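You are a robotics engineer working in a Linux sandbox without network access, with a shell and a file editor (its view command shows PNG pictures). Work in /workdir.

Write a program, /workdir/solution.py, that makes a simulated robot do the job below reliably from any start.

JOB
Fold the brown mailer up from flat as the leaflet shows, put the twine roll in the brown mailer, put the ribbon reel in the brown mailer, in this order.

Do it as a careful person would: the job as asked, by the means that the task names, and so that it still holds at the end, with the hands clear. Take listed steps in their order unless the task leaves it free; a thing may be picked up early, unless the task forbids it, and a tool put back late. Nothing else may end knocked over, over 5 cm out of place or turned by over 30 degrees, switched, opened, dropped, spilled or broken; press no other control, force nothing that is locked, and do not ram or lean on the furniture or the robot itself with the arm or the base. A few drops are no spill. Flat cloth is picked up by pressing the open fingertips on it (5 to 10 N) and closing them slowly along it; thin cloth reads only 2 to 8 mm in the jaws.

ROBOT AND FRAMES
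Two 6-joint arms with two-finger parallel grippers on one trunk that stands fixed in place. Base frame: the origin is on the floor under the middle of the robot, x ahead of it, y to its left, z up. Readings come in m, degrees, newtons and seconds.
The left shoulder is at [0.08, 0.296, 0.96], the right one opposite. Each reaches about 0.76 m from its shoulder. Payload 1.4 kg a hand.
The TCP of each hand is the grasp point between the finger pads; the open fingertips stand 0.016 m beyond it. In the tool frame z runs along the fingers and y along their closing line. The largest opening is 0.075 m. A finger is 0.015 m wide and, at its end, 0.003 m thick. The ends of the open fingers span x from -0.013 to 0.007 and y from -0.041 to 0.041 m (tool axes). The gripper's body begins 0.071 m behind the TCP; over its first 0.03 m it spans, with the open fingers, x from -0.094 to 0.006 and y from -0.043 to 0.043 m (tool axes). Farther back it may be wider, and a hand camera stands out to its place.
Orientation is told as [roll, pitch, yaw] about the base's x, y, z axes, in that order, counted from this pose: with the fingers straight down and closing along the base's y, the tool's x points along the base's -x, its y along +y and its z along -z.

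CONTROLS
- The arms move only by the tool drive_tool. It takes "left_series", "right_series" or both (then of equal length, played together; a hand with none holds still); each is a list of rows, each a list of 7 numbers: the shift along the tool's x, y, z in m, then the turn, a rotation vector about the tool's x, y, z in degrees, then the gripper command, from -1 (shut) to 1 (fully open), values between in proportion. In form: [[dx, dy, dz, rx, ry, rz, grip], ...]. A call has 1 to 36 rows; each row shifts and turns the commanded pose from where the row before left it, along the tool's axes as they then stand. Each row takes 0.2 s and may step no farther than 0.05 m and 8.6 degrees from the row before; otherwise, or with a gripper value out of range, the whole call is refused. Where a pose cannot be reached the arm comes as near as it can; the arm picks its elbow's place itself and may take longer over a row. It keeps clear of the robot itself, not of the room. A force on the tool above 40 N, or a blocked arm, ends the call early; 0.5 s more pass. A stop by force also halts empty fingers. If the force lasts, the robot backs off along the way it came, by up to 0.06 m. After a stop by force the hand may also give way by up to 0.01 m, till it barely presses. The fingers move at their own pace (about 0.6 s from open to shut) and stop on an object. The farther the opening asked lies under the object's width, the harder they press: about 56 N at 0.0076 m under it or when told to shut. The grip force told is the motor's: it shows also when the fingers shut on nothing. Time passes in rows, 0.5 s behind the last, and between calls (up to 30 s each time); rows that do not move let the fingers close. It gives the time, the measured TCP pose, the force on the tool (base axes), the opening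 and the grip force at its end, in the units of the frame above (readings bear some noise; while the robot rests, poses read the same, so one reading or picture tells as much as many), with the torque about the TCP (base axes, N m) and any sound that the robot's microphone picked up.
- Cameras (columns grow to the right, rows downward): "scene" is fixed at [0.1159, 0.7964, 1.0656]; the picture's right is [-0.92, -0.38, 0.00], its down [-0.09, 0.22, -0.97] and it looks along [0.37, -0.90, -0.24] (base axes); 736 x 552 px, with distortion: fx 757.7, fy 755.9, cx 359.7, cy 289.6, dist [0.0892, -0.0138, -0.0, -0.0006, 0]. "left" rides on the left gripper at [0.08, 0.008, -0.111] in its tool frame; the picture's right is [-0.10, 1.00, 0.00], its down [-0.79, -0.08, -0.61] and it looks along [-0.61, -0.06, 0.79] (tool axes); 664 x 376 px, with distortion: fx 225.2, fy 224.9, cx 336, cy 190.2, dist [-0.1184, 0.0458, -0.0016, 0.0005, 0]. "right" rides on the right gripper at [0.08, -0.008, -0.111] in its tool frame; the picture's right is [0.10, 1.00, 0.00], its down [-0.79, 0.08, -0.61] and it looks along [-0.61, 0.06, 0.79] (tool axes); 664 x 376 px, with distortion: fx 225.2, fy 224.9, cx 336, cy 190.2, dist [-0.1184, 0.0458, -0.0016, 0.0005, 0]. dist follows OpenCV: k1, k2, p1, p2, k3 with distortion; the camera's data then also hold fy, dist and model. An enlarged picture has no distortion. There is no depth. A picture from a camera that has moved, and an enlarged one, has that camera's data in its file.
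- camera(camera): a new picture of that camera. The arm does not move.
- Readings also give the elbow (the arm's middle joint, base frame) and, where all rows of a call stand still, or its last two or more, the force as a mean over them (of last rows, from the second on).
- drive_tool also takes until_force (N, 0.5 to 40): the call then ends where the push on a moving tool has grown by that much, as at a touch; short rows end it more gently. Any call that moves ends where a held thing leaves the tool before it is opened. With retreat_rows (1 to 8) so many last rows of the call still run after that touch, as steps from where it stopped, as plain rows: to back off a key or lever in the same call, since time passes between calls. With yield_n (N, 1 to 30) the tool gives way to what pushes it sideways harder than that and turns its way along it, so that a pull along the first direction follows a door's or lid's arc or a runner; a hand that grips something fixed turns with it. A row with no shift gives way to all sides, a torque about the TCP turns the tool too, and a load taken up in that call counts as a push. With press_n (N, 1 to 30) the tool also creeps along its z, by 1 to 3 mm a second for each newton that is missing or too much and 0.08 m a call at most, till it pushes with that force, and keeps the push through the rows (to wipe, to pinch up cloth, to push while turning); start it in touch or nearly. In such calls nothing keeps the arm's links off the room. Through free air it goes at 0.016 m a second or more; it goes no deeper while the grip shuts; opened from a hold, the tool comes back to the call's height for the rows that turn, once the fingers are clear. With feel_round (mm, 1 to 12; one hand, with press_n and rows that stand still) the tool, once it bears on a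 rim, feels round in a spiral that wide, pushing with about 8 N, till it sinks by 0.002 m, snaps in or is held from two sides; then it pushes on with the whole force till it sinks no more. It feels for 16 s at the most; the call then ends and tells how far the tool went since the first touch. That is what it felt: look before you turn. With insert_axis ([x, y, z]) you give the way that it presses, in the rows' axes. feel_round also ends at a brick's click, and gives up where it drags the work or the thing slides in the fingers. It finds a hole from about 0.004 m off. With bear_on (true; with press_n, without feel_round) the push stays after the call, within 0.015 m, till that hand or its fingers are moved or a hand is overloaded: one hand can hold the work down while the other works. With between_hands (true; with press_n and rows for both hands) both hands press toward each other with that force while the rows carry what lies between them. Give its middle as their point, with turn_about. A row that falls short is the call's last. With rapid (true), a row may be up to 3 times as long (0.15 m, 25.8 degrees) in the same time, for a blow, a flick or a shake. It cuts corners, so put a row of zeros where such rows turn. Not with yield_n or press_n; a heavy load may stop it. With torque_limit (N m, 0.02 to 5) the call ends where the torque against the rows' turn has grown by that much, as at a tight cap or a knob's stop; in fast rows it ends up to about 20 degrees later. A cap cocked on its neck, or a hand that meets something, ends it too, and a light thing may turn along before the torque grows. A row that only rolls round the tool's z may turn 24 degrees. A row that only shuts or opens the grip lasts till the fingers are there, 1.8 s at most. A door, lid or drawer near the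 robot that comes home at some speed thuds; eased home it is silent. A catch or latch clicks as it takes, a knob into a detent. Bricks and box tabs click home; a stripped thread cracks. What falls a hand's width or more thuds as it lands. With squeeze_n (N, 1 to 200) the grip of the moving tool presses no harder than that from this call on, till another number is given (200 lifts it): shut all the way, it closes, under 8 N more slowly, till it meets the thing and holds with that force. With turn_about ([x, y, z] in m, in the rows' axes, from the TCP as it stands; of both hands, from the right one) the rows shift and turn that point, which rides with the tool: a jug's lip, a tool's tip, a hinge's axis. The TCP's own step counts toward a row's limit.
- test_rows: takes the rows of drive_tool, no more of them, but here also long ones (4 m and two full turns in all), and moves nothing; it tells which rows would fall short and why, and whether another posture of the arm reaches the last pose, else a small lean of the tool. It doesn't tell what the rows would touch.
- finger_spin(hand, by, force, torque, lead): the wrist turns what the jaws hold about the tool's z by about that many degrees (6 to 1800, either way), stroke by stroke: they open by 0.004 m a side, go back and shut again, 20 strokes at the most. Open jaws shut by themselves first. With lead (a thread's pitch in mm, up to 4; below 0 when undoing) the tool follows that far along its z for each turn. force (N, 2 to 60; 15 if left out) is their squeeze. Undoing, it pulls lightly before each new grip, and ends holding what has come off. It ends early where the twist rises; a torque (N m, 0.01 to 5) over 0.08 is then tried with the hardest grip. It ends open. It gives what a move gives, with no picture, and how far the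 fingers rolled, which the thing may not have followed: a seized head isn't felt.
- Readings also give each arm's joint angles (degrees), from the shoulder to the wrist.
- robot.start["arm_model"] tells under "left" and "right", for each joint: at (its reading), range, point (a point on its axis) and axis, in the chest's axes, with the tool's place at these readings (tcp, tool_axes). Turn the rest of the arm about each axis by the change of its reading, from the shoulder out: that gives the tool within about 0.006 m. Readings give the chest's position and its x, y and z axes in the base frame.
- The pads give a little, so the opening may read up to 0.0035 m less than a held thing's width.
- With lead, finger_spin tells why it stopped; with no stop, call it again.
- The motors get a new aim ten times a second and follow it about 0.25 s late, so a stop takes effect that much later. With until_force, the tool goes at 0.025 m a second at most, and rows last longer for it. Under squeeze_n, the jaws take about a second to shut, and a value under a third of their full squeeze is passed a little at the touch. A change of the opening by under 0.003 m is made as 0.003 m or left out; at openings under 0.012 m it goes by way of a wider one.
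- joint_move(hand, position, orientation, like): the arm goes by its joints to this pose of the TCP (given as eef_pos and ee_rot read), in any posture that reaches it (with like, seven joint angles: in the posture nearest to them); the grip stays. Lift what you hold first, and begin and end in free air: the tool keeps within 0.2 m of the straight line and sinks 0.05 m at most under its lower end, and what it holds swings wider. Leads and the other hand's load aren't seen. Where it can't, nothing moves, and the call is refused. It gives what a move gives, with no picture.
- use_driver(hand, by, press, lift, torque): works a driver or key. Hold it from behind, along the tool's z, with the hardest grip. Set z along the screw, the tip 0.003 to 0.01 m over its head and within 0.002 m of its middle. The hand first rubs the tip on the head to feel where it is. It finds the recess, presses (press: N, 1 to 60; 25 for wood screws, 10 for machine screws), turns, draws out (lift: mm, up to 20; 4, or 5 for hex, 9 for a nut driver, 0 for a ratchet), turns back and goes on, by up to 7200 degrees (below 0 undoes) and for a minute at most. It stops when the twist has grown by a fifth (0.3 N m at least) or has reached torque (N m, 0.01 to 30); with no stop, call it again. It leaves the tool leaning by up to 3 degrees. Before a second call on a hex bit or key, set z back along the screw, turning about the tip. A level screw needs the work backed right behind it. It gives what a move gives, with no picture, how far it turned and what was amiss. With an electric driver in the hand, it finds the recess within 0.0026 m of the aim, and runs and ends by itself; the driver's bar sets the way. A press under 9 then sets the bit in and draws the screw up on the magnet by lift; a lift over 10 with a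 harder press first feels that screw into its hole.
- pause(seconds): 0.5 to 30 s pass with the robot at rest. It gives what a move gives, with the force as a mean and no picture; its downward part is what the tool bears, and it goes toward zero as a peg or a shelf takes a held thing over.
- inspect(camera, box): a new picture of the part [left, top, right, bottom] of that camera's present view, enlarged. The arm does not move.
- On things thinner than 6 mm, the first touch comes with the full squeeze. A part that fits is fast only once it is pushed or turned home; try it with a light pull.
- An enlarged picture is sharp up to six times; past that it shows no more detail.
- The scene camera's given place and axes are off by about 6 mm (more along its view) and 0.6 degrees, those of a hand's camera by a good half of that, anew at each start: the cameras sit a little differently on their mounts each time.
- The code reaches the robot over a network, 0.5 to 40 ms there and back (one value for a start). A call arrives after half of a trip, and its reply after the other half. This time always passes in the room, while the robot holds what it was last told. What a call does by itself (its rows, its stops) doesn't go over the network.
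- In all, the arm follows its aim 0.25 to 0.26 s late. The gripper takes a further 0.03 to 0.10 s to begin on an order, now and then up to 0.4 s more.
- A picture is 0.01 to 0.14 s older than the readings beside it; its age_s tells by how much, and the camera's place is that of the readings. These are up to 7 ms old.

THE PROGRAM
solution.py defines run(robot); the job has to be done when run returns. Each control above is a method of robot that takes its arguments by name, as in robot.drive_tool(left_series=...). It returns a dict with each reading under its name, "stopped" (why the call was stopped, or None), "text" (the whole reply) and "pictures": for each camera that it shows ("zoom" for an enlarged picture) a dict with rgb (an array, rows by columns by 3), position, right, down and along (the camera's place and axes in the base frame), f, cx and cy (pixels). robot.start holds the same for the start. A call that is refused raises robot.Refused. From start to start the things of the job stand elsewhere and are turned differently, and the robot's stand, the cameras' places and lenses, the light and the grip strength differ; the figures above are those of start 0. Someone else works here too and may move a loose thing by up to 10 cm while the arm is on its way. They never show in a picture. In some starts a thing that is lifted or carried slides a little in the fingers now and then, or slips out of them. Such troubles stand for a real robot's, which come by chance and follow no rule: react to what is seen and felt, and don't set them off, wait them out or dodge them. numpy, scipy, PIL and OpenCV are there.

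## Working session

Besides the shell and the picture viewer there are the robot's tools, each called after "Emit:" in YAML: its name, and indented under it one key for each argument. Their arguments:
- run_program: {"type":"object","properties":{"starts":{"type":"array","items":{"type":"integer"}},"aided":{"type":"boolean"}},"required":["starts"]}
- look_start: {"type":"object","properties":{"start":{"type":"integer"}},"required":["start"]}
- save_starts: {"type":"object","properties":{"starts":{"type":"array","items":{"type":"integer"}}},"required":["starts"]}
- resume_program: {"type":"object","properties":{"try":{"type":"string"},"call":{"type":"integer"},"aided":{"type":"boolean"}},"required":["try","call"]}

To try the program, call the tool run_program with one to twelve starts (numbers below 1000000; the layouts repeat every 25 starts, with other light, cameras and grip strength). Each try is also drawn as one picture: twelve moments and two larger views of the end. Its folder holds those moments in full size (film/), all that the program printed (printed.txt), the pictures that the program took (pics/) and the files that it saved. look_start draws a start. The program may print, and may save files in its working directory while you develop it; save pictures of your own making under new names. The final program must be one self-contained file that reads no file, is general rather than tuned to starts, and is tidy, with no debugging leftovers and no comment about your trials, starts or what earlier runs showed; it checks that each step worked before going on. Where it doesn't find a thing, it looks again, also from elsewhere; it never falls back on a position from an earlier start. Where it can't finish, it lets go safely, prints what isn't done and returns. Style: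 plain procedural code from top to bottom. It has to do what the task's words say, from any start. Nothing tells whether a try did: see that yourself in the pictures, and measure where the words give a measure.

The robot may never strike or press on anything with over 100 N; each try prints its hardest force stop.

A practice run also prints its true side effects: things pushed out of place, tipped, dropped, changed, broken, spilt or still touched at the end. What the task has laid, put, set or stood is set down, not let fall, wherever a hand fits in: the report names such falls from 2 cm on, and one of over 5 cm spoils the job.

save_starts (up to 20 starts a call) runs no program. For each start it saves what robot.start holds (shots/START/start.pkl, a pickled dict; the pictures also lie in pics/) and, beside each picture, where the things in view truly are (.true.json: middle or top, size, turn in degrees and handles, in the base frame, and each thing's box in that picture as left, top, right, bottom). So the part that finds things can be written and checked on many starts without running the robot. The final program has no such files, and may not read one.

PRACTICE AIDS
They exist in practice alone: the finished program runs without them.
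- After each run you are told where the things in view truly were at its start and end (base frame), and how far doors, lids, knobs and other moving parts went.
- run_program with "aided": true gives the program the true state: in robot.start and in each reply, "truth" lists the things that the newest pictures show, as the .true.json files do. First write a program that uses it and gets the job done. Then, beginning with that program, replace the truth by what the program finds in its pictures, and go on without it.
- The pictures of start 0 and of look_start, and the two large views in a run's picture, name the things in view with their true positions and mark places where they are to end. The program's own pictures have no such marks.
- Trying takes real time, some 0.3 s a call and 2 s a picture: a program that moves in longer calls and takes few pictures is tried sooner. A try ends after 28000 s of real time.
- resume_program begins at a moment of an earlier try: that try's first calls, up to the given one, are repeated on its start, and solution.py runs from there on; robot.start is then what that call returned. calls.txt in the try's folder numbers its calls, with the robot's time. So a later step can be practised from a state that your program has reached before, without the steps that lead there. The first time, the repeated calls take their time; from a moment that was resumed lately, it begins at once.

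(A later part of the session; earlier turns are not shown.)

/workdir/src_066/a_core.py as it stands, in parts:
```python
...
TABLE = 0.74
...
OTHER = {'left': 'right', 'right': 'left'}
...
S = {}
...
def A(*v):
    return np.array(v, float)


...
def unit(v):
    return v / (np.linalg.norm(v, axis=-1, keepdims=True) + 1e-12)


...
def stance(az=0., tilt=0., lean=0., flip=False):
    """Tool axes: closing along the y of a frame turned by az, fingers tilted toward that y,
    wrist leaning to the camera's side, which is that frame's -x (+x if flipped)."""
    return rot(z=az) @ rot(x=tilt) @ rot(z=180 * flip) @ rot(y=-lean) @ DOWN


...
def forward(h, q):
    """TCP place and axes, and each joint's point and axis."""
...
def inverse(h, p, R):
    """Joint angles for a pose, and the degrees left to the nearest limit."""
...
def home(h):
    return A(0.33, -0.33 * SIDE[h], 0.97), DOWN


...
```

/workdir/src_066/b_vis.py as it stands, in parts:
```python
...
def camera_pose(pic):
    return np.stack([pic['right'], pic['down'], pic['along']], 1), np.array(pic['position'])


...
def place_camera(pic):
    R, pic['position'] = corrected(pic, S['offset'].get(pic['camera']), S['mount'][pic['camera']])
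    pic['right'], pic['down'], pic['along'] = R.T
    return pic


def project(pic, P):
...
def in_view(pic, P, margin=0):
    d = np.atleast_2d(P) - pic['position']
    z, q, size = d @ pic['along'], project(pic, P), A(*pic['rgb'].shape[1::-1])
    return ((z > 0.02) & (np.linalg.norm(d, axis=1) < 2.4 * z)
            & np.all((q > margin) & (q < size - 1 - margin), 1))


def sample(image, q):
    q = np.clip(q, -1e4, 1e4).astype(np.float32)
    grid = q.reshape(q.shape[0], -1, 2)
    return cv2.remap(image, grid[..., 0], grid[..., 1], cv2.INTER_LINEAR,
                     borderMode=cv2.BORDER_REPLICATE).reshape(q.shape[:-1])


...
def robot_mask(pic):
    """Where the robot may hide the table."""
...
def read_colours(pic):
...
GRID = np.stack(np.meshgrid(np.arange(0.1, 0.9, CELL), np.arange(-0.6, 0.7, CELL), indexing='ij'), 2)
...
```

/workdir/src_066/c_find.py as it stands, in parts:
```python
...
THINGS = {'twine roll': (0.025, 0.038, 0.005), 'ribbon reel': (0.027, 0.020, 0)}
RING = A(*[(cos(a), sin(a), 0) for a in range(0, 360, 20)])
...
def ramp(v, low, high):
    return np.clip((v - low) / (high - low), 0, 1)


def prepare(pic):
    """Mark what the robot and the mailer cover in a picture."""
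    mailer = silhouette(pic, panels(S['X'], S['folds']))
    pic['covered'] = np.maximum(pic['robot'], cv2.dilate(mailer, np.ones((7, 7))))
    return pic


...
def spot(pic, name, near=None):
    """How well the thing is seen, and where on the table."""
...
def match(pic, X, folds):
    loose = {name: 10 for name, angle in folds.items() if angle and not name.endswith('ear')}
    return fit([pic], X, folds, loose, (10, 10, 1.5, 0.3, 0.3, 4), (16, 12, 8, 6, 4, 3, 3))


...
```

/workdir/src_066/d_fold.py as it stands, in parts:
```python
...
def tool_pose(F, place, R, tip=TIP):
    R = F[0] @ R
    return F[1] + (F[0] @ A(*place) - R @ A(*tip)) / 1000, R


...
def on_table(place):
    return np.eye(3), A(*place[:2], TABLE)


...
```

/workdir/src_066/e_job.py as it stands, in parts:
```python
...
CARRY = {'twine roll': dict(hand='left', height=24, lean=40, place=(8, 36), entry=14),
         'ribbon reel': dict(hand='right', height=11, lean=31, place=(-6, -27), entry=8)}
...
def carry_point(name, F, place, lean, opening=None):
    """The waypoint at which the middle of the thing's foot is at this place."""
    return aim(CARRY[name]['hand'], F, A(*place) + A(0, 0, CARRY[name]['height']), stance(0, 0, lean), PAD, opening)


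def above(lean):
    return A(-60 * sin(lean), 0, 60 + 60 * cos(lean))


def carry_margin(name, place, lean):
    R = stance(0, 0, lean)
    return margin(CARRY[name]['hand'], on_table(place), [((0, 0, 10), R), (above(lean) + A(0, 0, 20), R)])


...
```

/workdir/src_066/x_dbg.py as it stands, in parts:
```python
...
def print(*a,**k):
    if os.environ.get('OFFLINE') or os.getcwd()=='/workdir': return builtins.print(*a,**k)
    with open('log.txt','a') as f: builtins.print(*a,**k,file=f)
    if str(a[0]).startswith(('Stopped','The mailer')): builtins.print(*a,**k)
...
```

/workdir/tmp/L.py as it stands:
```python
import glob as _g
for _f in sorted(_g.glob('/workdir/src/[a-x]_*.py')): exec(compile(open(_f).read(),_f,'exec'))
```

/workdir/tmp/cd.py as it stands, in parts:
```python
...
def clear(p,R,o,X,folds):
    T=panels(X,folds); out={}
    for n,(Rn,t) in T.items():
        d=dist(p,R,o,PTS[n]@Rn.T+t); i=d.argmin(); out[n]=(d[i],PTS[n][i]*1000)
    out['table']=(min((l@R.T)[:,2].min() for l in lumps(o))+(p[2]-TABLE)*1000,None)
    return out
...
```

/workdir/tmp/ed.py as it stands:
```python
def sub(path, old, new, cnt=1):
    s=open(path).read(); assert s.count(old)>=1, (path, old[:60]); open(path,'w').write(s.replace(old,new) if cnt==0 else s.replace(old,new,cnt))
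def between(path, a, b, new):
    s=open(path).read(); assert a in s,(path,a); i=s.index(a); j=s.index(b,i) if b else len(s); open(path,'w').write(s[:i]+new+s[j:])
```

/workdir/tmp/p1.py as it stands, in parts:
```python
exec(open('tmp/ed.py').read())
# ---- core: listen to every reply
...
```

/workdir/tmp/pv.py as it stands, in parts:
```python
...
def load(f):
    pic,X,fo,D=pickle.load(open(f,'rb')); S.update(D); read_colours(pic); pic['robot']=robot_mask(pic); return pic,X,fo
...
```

```bash
cd /workdir; cat > tmp/th.py <<'E'
# harness: thing detection on the pictures of earlier tries
exec(open('tmp/L.py').read())
import pickle,glob,json,re,sys
from multiprocessing import Pool
def cams():
    out={}
    for h,s in (('left',1),('right',-1)):
        r=unit(A(-0.10*s,1,0)); a=unit(A(-0.61,-0.06*s,0.79)); d=np.cross(a,r); out[h]=(Rotation.from_matrix(np.stack([r,d,a],1)).as_matrix(),A(0.08,0.008*s,-0.111))
    return out
def loadpic(run,n,h,w=0):
    pic=json.load(open(f'{run}/pics/{n:03d}_{h}.json')); pic={k:np.array(v) if isinstance(v,list) else v for k,v in pic.items()}
    pic['rgb']=cv2.imread(f'{run}/pics/{n:03d}_{h}.png')[:,:,::-1].copy()
    Rc,tc=camera_pose(pic); Rm,tm=cams()[h]; R=Rotation.from_matrix(Rc@Rm.T).as_matrix(); p=tc-R@tm
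    o=OTHER[h]
    pic.update(camera=h,told=(Rc,tc),arms={h:(inverse(h,p,R)[0],(p,R),w),o:(inverse(o,*home(o))[0],home(o),0)})
    place_camera(pic); read_colours(pic); pic['robot']=robot_mask(pic); return prepare(pic)
def setS(run):
    D,n=pickle.load(open(f'{run}/ready.pkl','rb')); S.clear(); S.update(D); return n
def likeness2(pic, name, places, gap):
    radius, height, rounding = THINGS[name]
    foot = np.c_[places, np.full(len(places), TABLE)][:, None]
    behind = np.sum((pic['position'] - foot) * RING, 2) < radius
    level = foot + A(0, 0, 1) * np.where(behind, height - rounding, rounding)[..., None]
    points = np.stack([level + (radius - gap) * RING, level + (radius + gap) * RING,
                       foot + A(0, 0, height) + 0.45 * radius * RING], 1)
    q = project(pic, points.reshape(-1, 3)).reshape(*points.shape[:3], 2)
    seen = in_view(pic, points.reshape(-1, 3), 2).reshape(q.shape[:3]) & (sample(pic['covered'], q) < 0.5)
    red, yellow, light = (sample(pic[k], q).transpose(1, 0, 2) for k in ('red', 'yellow', 'light'))
    light = np.log(light + 3)
    contrast = np.sqrt((red[0] - red[1]) ** 2 + (yellow[0] - yellow[1]) ** 2 + 0.04 * (light[0] - light[1]) ** 2)
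    glow = np.clip(np.median(red[1] + yellow[1], 1)[:, None] / 4 + 0.015, 0, 0.05)
    outline = ramp(contrast, 0.03, 0.1) * ramp(red[1] - 2 * glow, 0.04, 0) * ramp(yellow[1], 0.25, 0.18)
    red, yellow = red[2] - glow, yellow[2] - glow
    if name == 'twine roll':
        top = ramp(red + yellow, 0.15, 0.27) * ramp(red, 0.35, 0.28) * ramp(red, 0.03, 0.08)
    else:
        top = ramp(light[2] - np.median(light[1], 1)[:, None], -0.05, 0.15) * ramp(red, -0.025, 0)
        top *= ramp(yellow, 0.2, 0.15) * ramp(yellow, 0, 0.035)
    return np.prod([np.mean(valid * score, 1) / np.maximum(np.mean(valid, 1), 0.75)
                    for valid, score in ((seen[:, 0] & seen[:, 1], outline), (seen[:, 2], top))], 0)
old=likeness
def both(pic,name,true):
    global likeness
    out=[]
    for f in (old,likeness2):
        likeness=f
        places = GRID[::2, ::2].reshape(-1, 2); places = places[(np.abs(places[:, 0] - 0.48) < 0.3) & (np.abs(places[:, 1]) < 0.56)]
        c=f(pic,name,places,0.008); far=np.linalg.norm(places-true,axis=1)>0.05
        steps = np.arange(-0.012, 0.0121, 0.001); r=[]
        for m in (~far,far):
            around = places[m][np.argmax(c[m])] + np.stack(np.meshgrid(steps, steps), 2).reshape(-1, 2)
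            r.append((c[m].max()+f(pic,name,around,0.004).max())/2)
        out.append(r)
    return out
def job(run):
    try: n=setS(run)
    except Exception as e: return None
    T={}
    for l in open(run+'/log.txt'):
        m=re.match(r'found (\w+ \w+).*true\[(-?\d+), (-?\d+)',l)
        if m and m[1] not in T: T[m[1]]=A(int(m[2]),int(m[3]))/1000
    if len(T)<2: return None
    fs=sorted((int(f.split('/')[-1][:3]),f.split('_')[-1][:-4]) for f in glob.glob(run+'/pics/*.png') if 'scene' not in f)
    fs=[f for f in fs if f[0]<=n][-4:]
    res={k:np.array([both(loadpic(run,*f),k,T[k]) for f in fs]) for k in T}
    return run,{k:np.round(v.max(0).ravel(),2).tolist() for k,v in res.items()}
if __name__=='__main__':
    run='runs/066_start121'; setS(run)
    for n,h,w in ((141,'right',75),(159,'right',0)):
        print(n,np.round(both(loadpic(run,n,h,w),'ribbon reel',A(.667,-.359)),2).tolist())
    runs=sorted(glob.glob('runs/06[126]_*'))
    with Pool(4) as P:
        for r in P.map(job,runs):
            if r: print(r[0][5:],r[1]['twine roll'],r[1]['ribbon reel'])
E
nproc; time python3 tmp/th.py
```

```text
2
141 [[0.38, 0.26], [1.0, 0.25]]
159 [[0.32, 0.3], [0.98, 0.34]]
061_start26 [0.37, 0.51, 0.36, 0.57] [1.0, 0.4, 1.0, 0.58]
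061_start30 [0.81, 0.51, 0.88, 0.53] [1.0, 0.44, 1.0, 0.48]
061_start31 [0.71, 0.41, 0.71, 0.48] [1.0, 0.25, 1.0, 0.27]
061_start38 [0.91, 0.44, 0.91, 0.5] [0.98, 0.4, 0.98, 0.38]
061_start39 [0.74, 0.58, 0.86, 0.63] [1.0, 0.26, 1.0, 0.29]
061_start40 [0.88, 0.53, 0.94, 0.5] [1.0, 0.41, 1.0, 0.41]
061_start41 [0.17, 0.42, 0.23, 0.56] [0.99, 0.42, 0.99, 0.36]
061_start42 [0.65, 0.53, 0.64, 0.51] [0.97, 0.31, 0.97, 0.36]
061_start45 [0.69, 0.51, 0.71, 0.54] [1.0, 0.39, 1.0, 0.48]
061_start47 [0.78, 0.39, 0.8, 0.6] [0.97, 0.43, 0.98, 0.43]
061_start48 [0.78, 0.51, 0.78, 0.68] [1.0, 0.38, 1.0, 0.47]
061_start49 [0.76, 0.48, 0.8, 0.53] [0.98, 0.38, 0.98, 0.33]
062_start50 [0.86, 0.43, 0.94, 0.51] [1.0, 0.44, 1.0, 0.39]
062_start52 [0.76, 0.45, 0.8, 0.63] [0.25, 0.45, 0.25, 0.52]
062_start53 [0.89, 0.54, 0.9, 0.56] [1.0, 0.28, 1.0, 0.55]
062_start54 [0.84, 0.41, 0.99, 0.46] [0.98, 0.38, 0.99, 0.43]
062_start55 [0.79, 0.5, 0.85, 0.5] [1.0, 0.44, 1.0, 0.44]
062_start57 [0.95, 0.41, 0.99, 0.47] [1.0, 0.32, 1.0, 0.33]
062_start58 [0.76, 0.43, 0.75, 0.5] [1.0, 0.42, 1.0, 0.37]
062_start64 [0.81, 0.41, 0.95, 0.54] [1.0, 0.33, 1.0, 0.34]
062_start65 [0.76, 0.47, 0.97, 0.51] [1.0, 0.24, 1.0, 0.26]
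062_start67 [0.67, 0.52, 0.66, 0.54] [0.98, 0.32, 0.98, 0.3]
062_start73 [0.76, 0.51, 0.77, 0.56] [1.0, 0.4, 1.0, 0.52]
062_start74 [0.8, 0.5, 0.86, 0.67] [0.99, 0.47, 0.99, 0.37]
066_start101 [0.32, 0.53, 0.32, 0.58] [0.91, 0.37, 0.91, 0.58]
066_start106 [0.24, 0.5, 0.24, 0.67] [0.99, 0.28, 1.0, 0.36]
066_start109 [0.74, 0.47, 0.74, 0.65] [0.99, 0.44, 0.99, 0.46]
066_start110 [0.83, 0.49, 0.89, 0.54] [1.0, 0.43, 1.0, 0.52]
066_start111 [1.0, 0.48, 1.0, 0.62] [1.0, 0.24, 1.0, 0.31]
066_start112 [0.9, 0.36, 1.0, 0.47] [1.0, 0.32, 1.0, 0.33]
066_start113 [0.76, 0.46, 0.8, 0.49] [1.0, 0.38, 1.0, 0.38]
066_start116 [0.2, 0.41, 0.31, 0.56] [0.99, 0.43, 0.99, 0.34]
066_start118 [0.7, 0.42, 0.74, 0.67] [1.0, 0.37, 1.0, 0.43]
066_start119 [0.77, 0.5, 0.78, 0.59] [1.0, 0.42, 1.0, 0.3]
066_start120 [0.77, 0.5, 0.77, 0.62] [1.0, 0.33, 1.0, 0.42]
066_start121 [0.78, 0.57, 0.75, 0.6] [0.7, 0.39, 0.7, 0.4]
real	1m43.956s
user	3m6.125s
sys	0m17.302s
```

```bash
cd /workdir; for r in runs/06[26]_*; do echo "${r:5} $(grep -E '^found twine' $r/log.txt | head -1 | sed 's/found twine roll//; s/true.*//') | $(grep -E '^found ribbon' $r/log.txt | head -1| sed 's/found ribbon reel//; s/\] .*/]/') | $(grep -E '^(sight|  low)' $r/log.txt | awk '{print ($1=="low")?"l"$2:substr($2,1,1)$4}' | head -12 | tr '\n' ' ')"; done
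```

```text
062_start50  [1.   1.   0.38 0.24] [369.16 329.61]  |  [1. 1. 1. 1.] | r1.0 l1.0 r1.0 l| t1.0 l1.0 t1.0 t1.0 l0.96 r1.0 l1.0 
062_start52  [1.   0.36 0.93 0.4 ] [357.91 203.17]  |  [0.24 0.42 1.   0.35] | t1.0 l1.0 t1.0 l| r1.0 l1.0 r1.0 
062_start53  [0.31 1.   0.97 0.91] [478.84 253.4 ]  |  [0.96 0.23 1.   0.74] | r1.0 l1.0 r1.0 t1.0 l1.0 t1.0 l| t1.0 l0.98 r1.0 l0.43 r1.0 
062_start54  [0.23 0.85 0.81 0.73] [628.78 264.64]  |  [0.97 0.96 0.43 1.  ] | t1.0 l0.99 t1.0 r1.0 l1.0 r1.0 l| t1.0 l0.93 r1.0 l0.99 
062_start55  [1.   1.   0.97 0.99] [443.27 175.84]  |  [0.32 0.43 1.   1.  ] | t1.0 l1.0 t1.0 r1.0 l1.0 r1.0 l| t1.0 l0.93 r1.0 l1.0 
062_start57  [0.35 0.97 0.98 0.87] [564.53 175.79]  |  [0.98 0.95 0.28 1.  ] | r1.0 l1.0 r1.0 t1.0 l1.0 t1.0 l| t1.0 l0.89 r1.0 l1.0 
062_start58  [1.   1.   0.55 0.42] [401.88 327.14]  |  [0.79 0.2  1.   0.81] | t1.0 l1.0 t1.0 l| r1.0 l1.0 r1.0 t1.0 l0.98 r1.0 l1.0 
062_start64  [1.   1.   0.97 0.43] [399.61 308.53]  |  [1.   1.   0.45 0.99] | r1.0 l0.99 r1.0 l| t1.0 l1.0 t1.0 t0.98 l0.89 r0.99 l0.97 r0.06 
062_start65  [0.41 0.78 0.8  0.8  0.8 ] [568.2  203.52]  |  [1.   0.14 1.   1.  ] | r1.0 l1.0 r1.0 l| t0.95 l0.96 t1.0 t0.94 l0.86 r1.0 l1.0 r0.16 
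062_start67  [1.   1.   0.25 0.41] [447.09 419.82]  |  [0.99 0.98 0.37 1.  ] | t1.0 l1.0 t1.0 r1.0 l1.0 r1.0 l| t1.0 l0.94 r1.0 l1.0 
062_start73  [1.   1.   0.99 0.41] [394.82 278.03]  |  [0.19 0.52 1.   0.39] | t1.0 l1.0 t1.0 l| t1.0 l1.0 t1.0 l1.0 t1.0 r1.0 l1.0 r1.0 
062_start74  [1.   0.33 0.27 0.38] [307.53 342.34]  |  [1.   0.96 0.35 1.  ] | r1.0 l1.0 r1.0 l| t1.0 l1.0 t1.0 
066_start101  [0.37 1.   1.   0.45] [447.52 295.22]  |  [0.78 0.47 0.37 1.  ] | r1.0 l1.0 r1.0 l| t1.0 l1.0 t1.0 t1.0 l0.98 r1.0 l1.0 
066_start106  [0.43 1.   0.93 0.4 ] [443.72 222.53]  |  [1.   0.36 1.   1.  ] | t1.0 l1.0 t1.0 l| 
066_start109  [0.96 1.   0.34 0.37] [498.03 333.32]  |  [0.97 0.94 0.4  1.  ] | t1.0 l1.0 t1.0 l| t1.0 l0.95 r1.0 l1.0 
066_start110  [0.34 1.   0.98 0.38] [446.67 283.08]  |  [1.   0.97 0.37 0.98] | t1.0 l1.0 t1.0 r1.0 l1.0 r1.0 l| t1.0 l0.9 r1.0 l0.97 
066_start111  [1.   0.33 0.56 0.39] [338.12 266.31]  |  [0.38 0.24 1.   0.38] | r1.0 l1.0 r1.0 l| t1.0 l1.0 t1.0 t0.98 l0.91 r1.0 l0.99 
066_start112  [0.29 0.95 0.65 0.48] [556.88 333.67]  |  [1.   0.98 0.87 1.  ] | t0.89 l1.0 t1.0 r1.0 l1.0 r0.99 l| t1.0 l0.9 r1.0 l0.99 
066_start113  [0.83 1.   0.95 0.45] [479.23 328.59]  |  [0.09 0.53 1.   0.37] | t1.0 l1.0 t1.0 r1.0 l1.0 r1.0 l1.0 r1.0 l1.0 r1.0 l1.0 r1.0 
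066_start116  [0.99 0.96 0.17 0.34] [372.38 402.76]  |  [0.99 0.97 0.43 1.  ] | t1.0 l1.0 t1.0 r1.0 l1.0 r1.0 l| t1.0 l0.94 r1.0 l1.0 
066_start118  [1.   1.   0.17 0.42] [504.92 412.09]  |  [1. 1. 1. 1.] | r1.0 l1.0 r0.86 r0.88 l0.97 r1.0 l| t1.0 l0.95 r1.0 l1.0 
066_start119  [1.   0.99 0.49 0.37] [386.11 379.97]  |  [1.   0.99 1.   1.  ] | r1.0 l1.0 r1.0 t1.0 l1.0 t1.0 l| t1.0 l0.98 r1.0 l1.0 
066_start120  [1.   1.   1.   0.41] [369.81 212.4 ]  |  [1.   0.34 1.   0.81] | r1.0 l1.0 r1.0 t1.0 l1.0 t0.98 l| t0.93 l0.85 r1.0 l1.0 
066_start121  [0.87 1.   0.95 0.64] [445.09 260.48]  |  [0.21 0.32 1.   0.33] | r1.0 l1.0 r0.38 r0.38 r0.38 r0.38 r0.38 r0.42 r0.38 r0.37 
```

```bash
cd /workdir; cat > tmp/q2.py <<'E'
__name__='x'
exec(open('tmp/th.py').read())
run='runs/066_start120'; n=setS(run); print(n)
fs=sorted((int(f.split('/')[-1][:3]),f.split('_')[-1][:-4]) for f in glob.glob(run+'/pics/*.png') if 'scene' not in f)
print([f for f in fs if f[0]<=n+8][-8:])
for f in [f for f in fs if f[0]<=n][-4:]:
    p=loadpic(run,*f); print(f,spot(p,'twine roll'),p['arms'][f[1]][1][0])
E
python3 tmp/q2.py; ls runs/066_start120/pics | head -80 | tr '\n' ' '
```

```text
101
[(77, 'right'), (81, 'right'), (84, 'right'), (88, 'right'), (91, 'right'), (95, 'right'), (102, 'left'), (106, 'left')]
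(84, 'right') (np.float64(0.3718335332786492), array([ 0.66, -0.15])) [ 0.41 -0.14  0.86]
(88, 'right') (np.float64(0.49594539403915405), array([0.31, 0.4 ])) [ 0.36 -0.1   0.86]
(91, 'right') (np.float64(0.770381741989538), array([0.37, 0.2 ])) [ 0.35 -0.06  0.85]
(95, 'right') (np.float64(0.25136497616767883), array([0.68, 0.03])) [ 0.37 -0.08  0.86]
000_left.json 000_left.png 000_right.json 000_right.png 000_scene.json 000_scene.png 003_scene.json 003_scene.png 004_scene.json 004_scene.png 008_left.json 008_left.png 012_left.json 012_left.png 015_left.json 015_left.png 020_left.json 020_left.png 025_left.json 025_left.png 028_left.json 028_left.png 033_left.json 033_left.png 036_left.json 036_left.png 040_left.json 040_left.png 043_left.json 043_left.png 048_left.json 048_left.png 054_right.json 054_right.png 058_right.json 058_right.png 062_right.json 062_right.png 065_right.json 065_right.png 069_right.json 069_right.png 072_right.json 072_right.png 077_right.json 077_right.png 081_right.json 081_right.png 084_right.json 084_right.png 088_right.json 088_right.png 091_right.json 091_right.png 095_right.json 095_right.png 097_scene.json 097_scene.png 102_left.json 102_left.png 106_left.json 106_left.png 112_right.json 112_right.png 117_right.json 117_right.png 123_right.json 123_right.png 127_right.json 127_right.png 139_right.json 139_right.png 147_right.json 147_right.png 161_right.json 161_right.png 168_right.json 168_right.png 182_right.json 182_right.png 
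```

```bash
cd /workdir; python3 - <<'E'
exec(open('tmp/ed.py').read())
sub('tmp/th.py',"    fs=[f for f in fs if f[0]<=n][-4:]\n","    k=max(int(f.split('/')[-1][:3]) for f in glob.glob(run+'/pics/*scene.png') if int(f.split('/')[-1][:3])<=n+20)\n    fs=[f for f in fs if f[0]>k][:4]\n")
sub('tmp/th.py',"runs/06[126]_*","runs/06[26]_*")
sub('tmp/th.py',"Pool(4)","Pool(2)")
E
time python3 tmp/th.py
```

```text
141 [[0.38, 0.26], [1.0, 0.25]]
159 [[0.32, 0.3], [0.98, 0.34]]
062_start50 [1.0, 0.41, 1.0, 0.55] [1.0, 0.44, 1.0, 0.42]
062_start52 [1.0, 0.4, 1.0, 0.56] [1.0, 0.42, 1.0, 0.35]
062_start53 [1.0, 0.52, 1.0, 0.58] [1.0, 0.38, 1.0, 0.42]
062_start54 [0.86, 0.41, 0.95, 0.55] [1.0, 0.44, 1.0, 0.34]
062_start55 [1.0, 0.43, 1.0, 0.59] [1.0, 0.42, 1.0, 0.36]
062_start57 [0.98, 0.5, 1.0, 0.54] [1.0, 0.31, 1.0, 0.46]
062_start58 [1.0, 0.55, 1.0, 0.65] [1.0, 0.38, 1.0, 0.4]
062_start64 [1.0, 0.53, 1.0, 0.54] [1.0, 0.43, 1.0, 0.56]
062_start65 [0.8, 0.52, 1.0, 0.58] [1.0, 0.36, 1.0, 0.41]
062_start67 [1.0, 0.41, 1.0, 0.58] [1.0, 0.48, 1.0, 0.41]
062_start73 [1.0, 0.43, 1.0, 0.68] [1.0, 0.52, 1.0, 0.5]
062_start74 [1.0, 0.39, 1.0, 0.58] [1.0, 0.44, 1.0, 0.4]
066_start101 [1.0, 0.47, 1.0, 0.61] [1.0, 0.31, 1.0, 0.36]
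066_start106 [1.0, 0.47, 1.0, 0.55] [1.0, 0.36, 1.0, 0.33]
066_start109 [1.0, 0.4, 1.0, 0.6] [1.0, 0.42, 1.0, 0.43]
066_start110 [1.0, 0.51, 1.0, 0.61] [0.99, 0.4, 1.0, 0.41]
066_start111 [1.0, 0.56, 1.0, 0.66] [1.0, 0.38, 1.0, 0.3]
066_start112 [0.95, 0.42, 1.0, 0.52] [1.0, 0.43, 1.0, 0.4]
066_start113 [1.0, 0.45, 1.0, 0.58] [1.0, 0.53, 1.0, 0.45]
066_start116 [1.0, 0.51, 1.0, 0.58] [1.0, 0.42, 1.0, 0.47]
066_start118 [1.0, 0.42, 1.0, 0.58] [1.0, 0.57, 1.0, 0.43]
066_start119 [1.0, 0.49, 1.0, 0.61] [1.0, 0.39, 1.0, 0.42]
066_start120 [1.0, 0.53, 1.0, 0.69] [1.0, 0.35, 1.0, 0.37]
066_start121 [1.0, 0.44, 1.0, 0.56] [1.0, 0.33, 1.0, 0.46]
real	1m1.426s
user	1m52.897s
sys	0m7.613s
```

```bash
cd /workdir; grep -v "^  SEE" runs/066_start113/log.txt | cut -c1-220 | head -30; cat > tmp/q3.py <<'E'
exec(open('tmp/L.py').read())
import pickle
D,n=pickle.load(open('runs/066_start113/ready.pkl','rb')); S.update(D)
print(S['arm']['right']['range'])
for p in ((.314,-.251),(.61,-.26),(.30,-.33),(.66,-.36),(.31,-.15),(.45,-.36)):
    print(p)
    for lean in (0,8,15,22,30,36,42):
        R=stance(0,0,lean); o=[]
        for pl in ((0,0,10),above(lean)+A(0,0,20)):
            P,Q=tool_pose(on_table(p),pl,R); q,m=inverse('right',P,Q); o.append((np.round(q).astype(int).tolist(),round(m,1),np.round(forward('right',q)[2][4,0],3)))
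        print('   ',lean,o)
E
python3 tmp/q3.py; grep -h "short" runs/06[126]*/log.txt | cut -c1-200 | sort | uniq -c | sort -rn | head
```

```text
misfit [1.1 1.1 1.1 1.6] 25
found twine roll [0.83 1.   0.95 0.45] [479.23 328.59] true[480, 328, 19] tilt0
found ribbon reel [0.09 0.53 1.   0.37] [ 311.05 -254.55] true[314, -251, 10] tilt0
edges [ 0.26  0.72 -0.31  0.45] [0.42 0.01 0.74] -23 [0.41 0.02 0.74] [0.44 0.02 0.74]
== MARK ready call 106 t 116.9
== MARK room call 106 t 116.9
slide 8 [(array([-37., 103.]), array([ 0.,  0., -1.])), (array([ 37., -73.]), array([ 0.,  0., -1.]))]
  pressed |  |   l:[-2,2,0] f[-2,0,11]
   |  |   r:[0,1,-1] f[1,1,10]
  slid |  | M[-12,10,-1] y18 t0  l:[1,5,0] f[8,2,10]
   |  |   r:[0,8,-1] f[-5,-4,10]
  lifted |  | M[2,-1,0] y-5 t0 
aside twine roll [0.48 0.33] [0.59 0.4 ] [0.06, 0.057]
sight twine roll 1.0 [478.48 329.53] true[480, 328, 19] tilt0
  low 1.0 [477.97 328.08] true[480, 328, 19] tilt0
gripped twine roll w48.8 true[480, 328, 19] tilt0 |  |   l:[1,-1,26] f[0,1,1]
sight twine roll 1.0 [588.35 395.52] true[588, 393, 19] tilt0
aside ribbon reel [ 0.31 -0.25] [ 0.61 -0.26] [0.087, 0.056]
  !! reach right [ 15. -26. 152.  24.  98.  13.] [ 0.27 -0.25  0.87]
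sight ribbon reel 1.0 [ 312.76 -253.36] true[314, -251, 10] tilt0
CUT None ["an: row 3 (row 3: the arm would meet the robot's body; short by 0.008 m and 0.0 degrees)"]
  low 1.0 [ 311.13 -253.95] true[314, -251, 10] tilt0
CUT None ["an: row 1 (row 1: the arm would meet the robot's body; short by 0.011 m and 0.0 degrees)"]
  !! reach right [ 17. -28. 153.  26.  99.  15.] [ 0.26 -0.25  0.87]
sight ribbon reel 1.0 [ 312.62 -253.41] true[314, -251, 10] tilt0
CUT None ["an: row 3 (row 3: the arm would meet the robot's body; short by 0.008 m and 0.0 degrees)"]
  low 1.0 [ 310.99 -253.61] true[314, -251, 10] tilt0
CUT None ["an: row 1 (row 1: the arm would meet the robot's body; short by 0.011 m and 0.0 degrees)"]
  !! reach right [ 15. -14. 158.   7.  97.  13.] [ 0.29 -0.25  0.82]
  !! reach right [ 17. -28. 154.  26.  98.  14.] [ 0.26 -0.25  0.87]
[[-148.  173.]
 [ -88.  118.]
 [   2.  175.]
 [ -88.   88.]
 [   2.  178.]
 [-118.  118.]]
(0.314, -0.251)
    0 [([9, 26, 128, 27, 90, 9], np.float64(35.0), np.float64(0.393)), ([9, 9, 115, 57, 90, 9], np.float64(31.4), np.float64(0.393))]
    8 [([10, 20, 137, 16, 91, 10], np.float64(26.0), np.float64(0.367)), ([11, -1, 124, 49, 91, 11], np.float64(21.9), np.float64(0.358))]
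    15 [([11, 15, 144, 6, 93, 11], np.float64(19.2), np.float64(0.343)), ([12, -9, 132, 42, 93, 12], np.float64(11.4), np.float64(0.327))]
    22 [([12, 11, 152, -4, 95, 12], np.float64(13.3), np.float64(0.319)), ([14, -17, 140, 35, 95, 13], np.float64(2.1), np.float64(0.296))]
    30 [([14, 9, 160, -18, 97, 12], np.float64(8.0), np.float64(0.291)), ([16, -27, 150, 29, 98, 14], np.float64(-7.0), np.float64(0.261))]
    36 [([15, 9, 166, -30, 99, 12], np.float64(5.0), np.float64(0.27)), ([19, -35, 156, 24, 101, 15], np.float64(-12.7), np.float64(0.235))]
    42 [([17, 13, 171, -45, 101, 13], np.float64(2.9), np.float64(0.25)), ([22, -42, 163, 20, 104, 17], np.float64(-17.2), np.float64(0.21))]
(0.61, -0.26)
    0 [([4, 96, -10, 86, 90, 4], -99, np.float64(0.631)), ([4, 83, -10, 97, 90, 4], -99, np.float64(0.609))]
    8 [([4, 89, 5, 77, 91, 4], -99, np.float64(0.642)), ([4, 80, -5, 94, 91, 4], -99, np.float64(0.612))]
    15 [([4, 73, 37, 55, 91, 4], np.float64(6.6), np.float64(0.64)), ([4, 70, 14, 81, 91, 4], -99, np.float64(0.622))]
    22 [([4, 62, 60, 36, 92, 4], np.float64(30.1), np.float64(0.615)), ([5, 49, 57, 53, 92, 4], np.float64(26.6), np.float64(0.593))]
    30 [([5, 55, 77, 18, 92, 4], np.float64(47.1), np.float64(0.588)), ([5, 38, 78, 34, 92, 4], np.float64(48.4), np.float64(0.558))]
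    36 [([5, 51, 87, 6, 93, 4], np.float64(57.1), np.float64(0.567)), ([5, 32, 91, 21, 93, 4], np.float64(61.1), np.float64(0.532))]
    42 [([5, 49, 96, -7, 93, 4], np.float64(65.6), np.float64(0.547)), ([5, 28, 102, 8, 94, 4], np.float64(72.0), np.float64(0.507))]
(0.3, -0.33)
    0 [([-6, 23, 132, 25, 90, -6], np.float64(28.0), np.float64(0.379)), ([-6, 5, 119, 56, 90, -6], np.float64(28.0), np.float64(0.379))]
    8 [([-7, 17, 141, 15, 89, -7], np.float64(19.0), np.float64(0.353)), ([-7, -4, 128, 49, 89, -7], np.float64(14.9), np.float64(0.345))]
    15 [([-7, 12, 148, 5, 88, -7], np.float64(12.2), np.float64(0.329)), ([-8, -13, 136, 43, 88, -8], np.float64(4.4), np.float64(0.314))]
    22 [([-8, 8, 156, -6, 87, -8], np.float64(6.3), np.float64(0.305)), ([-9, -22, 143, 37, 87, -9], np.float64(-4.9), np.float64(0.283))]
    30 [([-9, 6, 164, -19, 85, -8], np.float64(1.0), np.float64(0.277)), ([-11, -33, 152, 31, 84, -10], np.float64(-14.0), np.float64(0.247))]
    36 [([-10, 7, 170, -32, 84, -8], np.float64(-2.0), np.float64(0.257)), ([-13, -42, 159, 28, 82, -11], np.float64(-19.7), np.float64(0.221))]
    42 [([-12, 12, 176, -49, 82, -9], np.float64(-4.1), np.float64(0.237)), ([-16, -51, 165, 25, 80, -12], np.float64(-24.2), np.float64(0.196))]
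(0.66, -0.36)
    0 [([-5, 97, -10, 81, 90, -6], -99, np.float64(0.636)), ([-5, 84, -10, 91, 90, -6], -99, np.float64(0.616))]
    8 [([-6, 97, -10, 76, 89, -6], -99, np.float64(0.64)), ([-6, 83, -10, 88, 89, -6], -99, np.float64(0.618))]
    15 [([-6, 94, -5, 73, 89, -6], -99, np.float64(0.645)), ([-6, 82, -8, 86, 88, -6], -99, np.float64(0.62))]
    22 [([-6, 89, 6, 62, 88, -6], -99, np.float64(0.655)), ([-6, 76, 4, 77, 88, -6], -99, np.float64(0.629))]
    30 [([-6, 69, 50, 32, 87, -5], np.float64(19.8), np.float64(0.638)), ([-7, 52, 54, 44, 87, -6], np.float64(23.7), np.float64(0.608))]
    36 [([-7, 62, 65, 17, 86, -5], np.float64(34.9), np.float64(0.617)), ([-7, 44, 71, 29, 86, -6], np.float64(41.4), np.float64(0.582))]
    42 [([-7, 59, 76, 3, 85, -5], np.float64(46.0), np.float64(0.597)), ([-7, 39, 85, 15, 85, -5], np.float64(54.8), np.float64(0.557))]
(0.31, -0.15)
    0 [([27, 30, 120, 30, 90, 27], np.float64(33.0), np.float64(0.385)), ([27, 15, 107, 58, 90, 27], np.float64(30.1), np.float64(0.385))]
    8 [([30, 25, 128, 20, 94, 29], np.float64(24.0), np.float64(0.358)), ([30, 6, 117, 50, 94, 30], np.float64(19.9), np.float64(0.35))]
    15 [([32, 21, 135, 11, 98, 31], np.float64(17.2), np.float64(0.334)), ([34, 0, 124, 43, 98, 33], np.float64(9.4), np.float64(0.318))]
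    22 [([34, 17, 142, 2, 102, 32], np.float64(11.3), np.float64(0.31)), ([37, -7, 132, 37, 103, 35], np.float64(0.1), np.float64(0.286))]
    30 [([38, 15, 149, -9, 108, 34], np.float64(6.0), np.float64(0.282)), ([42, -13, 140, 30, 110, 38], np.float64(-9.0), np.float64(0.25))]
    36 [([41, 15, 154, -18, 112, 35], np.float64(3.0), np.float64(0.262)), ([47, -17, 146, 25, 115, 41], np.float64(-14.7), np.float64(0.224))]
    42 [([44, 17, 158, -28, 117, 35], np.float64(0.9), np.float64(0.242)), ([52, -20, 151, 19, 122, 43], np.float64(-19.2), np.float64(0.199))]
(0.45, -0.36)
    0 [([-8, 48, 86, 45, 90, -8], np.float64(42.5), np.float64(0.529)), ([-8, 38, 72, 69, 90, -8], np.float64(18.8), np.float64(0.529))]
    8 [([-8, 41, 98, 32, 89, -8], np.float64(55.8), np.float64(0.503)), ([-9, 28, 88, 56, 89, -9], np.float64(32.1), np.float64(0.495))]
    15 [([-9, 36, 108, 21, 88, -9], np.float64(66.7), np.float64(0.479)), ([-9, 20, 100, 45, 88, -9], np.float64(43.2), np.float64(0.464))]
    22 [([-10, 32, 117, 9, 86, -9], np.float64(57.6), np.float64(0.455)), ([-10, 13, 112, 34, 86, -9], np.float64(54.1), np.float64(0.433))]
    30 [([-10, 29, 127, -5, 85, -9], np.float64(48.0), np.float64(0.427)), ([-11, 5, 124, 21, 84, -10], np.float64(51.2), np.float64(0.397))]
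    36 [([-11, 28, 134, -17, 84, -9], np.float64(41.3), np.float64(0.407)), ([-12, 1, 132, 11, 83, -10], np.float64(42.6), np.float64(0.371))]
    42 [([-11, 28, 140, -29, 82, -9], np.float64(35.3), np.float64(0.387)), ([-13, -3, 141, 1, 81, -10], np.float64(34.3), np.float64(0.347))]
     10 CUT None ['an: row 1 (row 1: the arm would meet the other arm; short by 0.005 m and 1.0 degrees)']
      7 CUT None ["an: row 1 (row 1: the arm would meet the robot's body; short by 0.011 m and 0.0 degrees)"]
      6 CUT None ['an: row 1 (row 1: the arm would meet the other arm; short by 0.009 m and 1.0 degrees)']
      5 CUT None ['an: row 1 (row 1: the arm would meet the other arm; short by 0.01 m and 1.0 degrees)']
      5 CUT None ['an: row 1 (row 1: the arm would meet the other arm; short by 0.004 m and 1.0 degrees)']
      3 CUT None ['an: row 1 (row 1: the arm would meet the other arm; short by 0.016 m and 2.0 degrees)']
      3 CUT None ['an: row 1 (row 1: the arm would meet the other arm; short by 0.008 m and 1.0 degrees)']
      3 CUT None ["an: row 3 (row 3: the arm would meet the robot's body; short by 0.008 m and 0.0 degrees)"]
      3 CUT None ["an: row 3 (row 3: the arm would meet the robot's body; short by 0.006 m and 0.0 degrees)"]
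      2 CUT None ['an: row 1 (row 1: the arm would meet the other arm; short by 0.019 m and 4.0 degrees)']
```

```bash
cd /workdir; grep -l "robot's body" runs/0[56]*/log.txt; for f in $(grep -l "robot's body" runs/06[12]*/log.txt); do echo == $f; grep -B4 -A2 "robot's body" $f | cut -c1-170 | head -14; done; cat > tmp/q4.py <<'E'
exec(open('tmp/L.py').read())
import pickle,glob,re
out=[]
for run in sorted(glob.glob('runs/06[126]_*')):
    try: D,n=pickle.load(open(run+'/ready.pkl','rb'))
    except: continue
    S.update(D); L=open(run+'/log.txt').read().split('\n')
    for i,l in enumerate(L):
        m=re.match(r'gripped (\w+ \w+) w\S+ true\[(-?\d+), (-?\d+)',l)
        if m and 'over box' in L[i+1]:
            name=m[1]; p=A(int(m[2]),int(m[3]))/1000; h=CARRY[name]['hand']; lean=CARRY[name]['lean']
            P,Q,_=carry_point(name,on_table(p),(0,0,0),lean); q,mg=inverse(h,P,Q)
            out.append((round(q[2]),round(carry_margin(name,p,lean)),run[5:],name,p))
for o in sorted(out,key=lambda o:-o[0])[:10]: print(o)
E
python3 tmp/q4.py 2>&1 | grep -v reach
```

```text
runs/054_start2/log.txt
runs/056_start21/log.txt
runs/057_start21/log.txt
runs/061_start48/log.txt
runs/066_start113/log.txt
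== runs/061_start48/log.txt
  SEE26 right [420, -14] -101 d[3,1,-2] y0.3 168 0.87 F88/82 tuck17 B90 lid-2 ri95 li16 ro90 rt85/82
  on top | rt85 ri94 | M[-3,-1,0] y-0 t0  r:[-12,18,52] f[-1,-2,-3]
  seat 8 rfe-56.2 rt90.6 ri88.6 |  | M[-3,-1,-1] y-0 t0  r:[-11,17,50] f[-1,0,7]
  seat 16 rt95.1 ri84.2 |  |   r:[-15,15,46] f[-2,-1,16]
CUT None ["an: row 4 (row 4: the arm would meet the robot's body; short by 0.005 m and 1.0 degrees)"]
  seat 22  |  |   r:[-17,15,44] f[-1,0,20]
seated |  | M[-2,-3,-1] y-1 t0 
(132, 41, '062_start50', 'twine roll', array([0.45, 0.41]))
(124, 49, '062_start53', 'ribbon reel', array([ 0.46, -0.23]))
(118, 55, '061_start31', 'ribbon reel', array([ 0.47, -0.4 ]))
(117, 54, '066_start118', 'twine roll', array([0.51, 0.41]))
(108, 61, '066_start111', 'twine roll', array([0.56, 0.27]))
(105, 64, '062_start65', 'twine roll', array([0.56, 0.2 ]))
(102, 67, '061_start41', 'twine roll', array([0.57, 0.4 ]))
(99, 69, '061_start38', 'twine roll', array([0.59, 0.33]))
(98, 70, '061_start26', 'twine roll', array([0.59, 0.29]))
(98, 63, '062_start65', 'ribbon reel', array([ 0.55, -0.35]))
```

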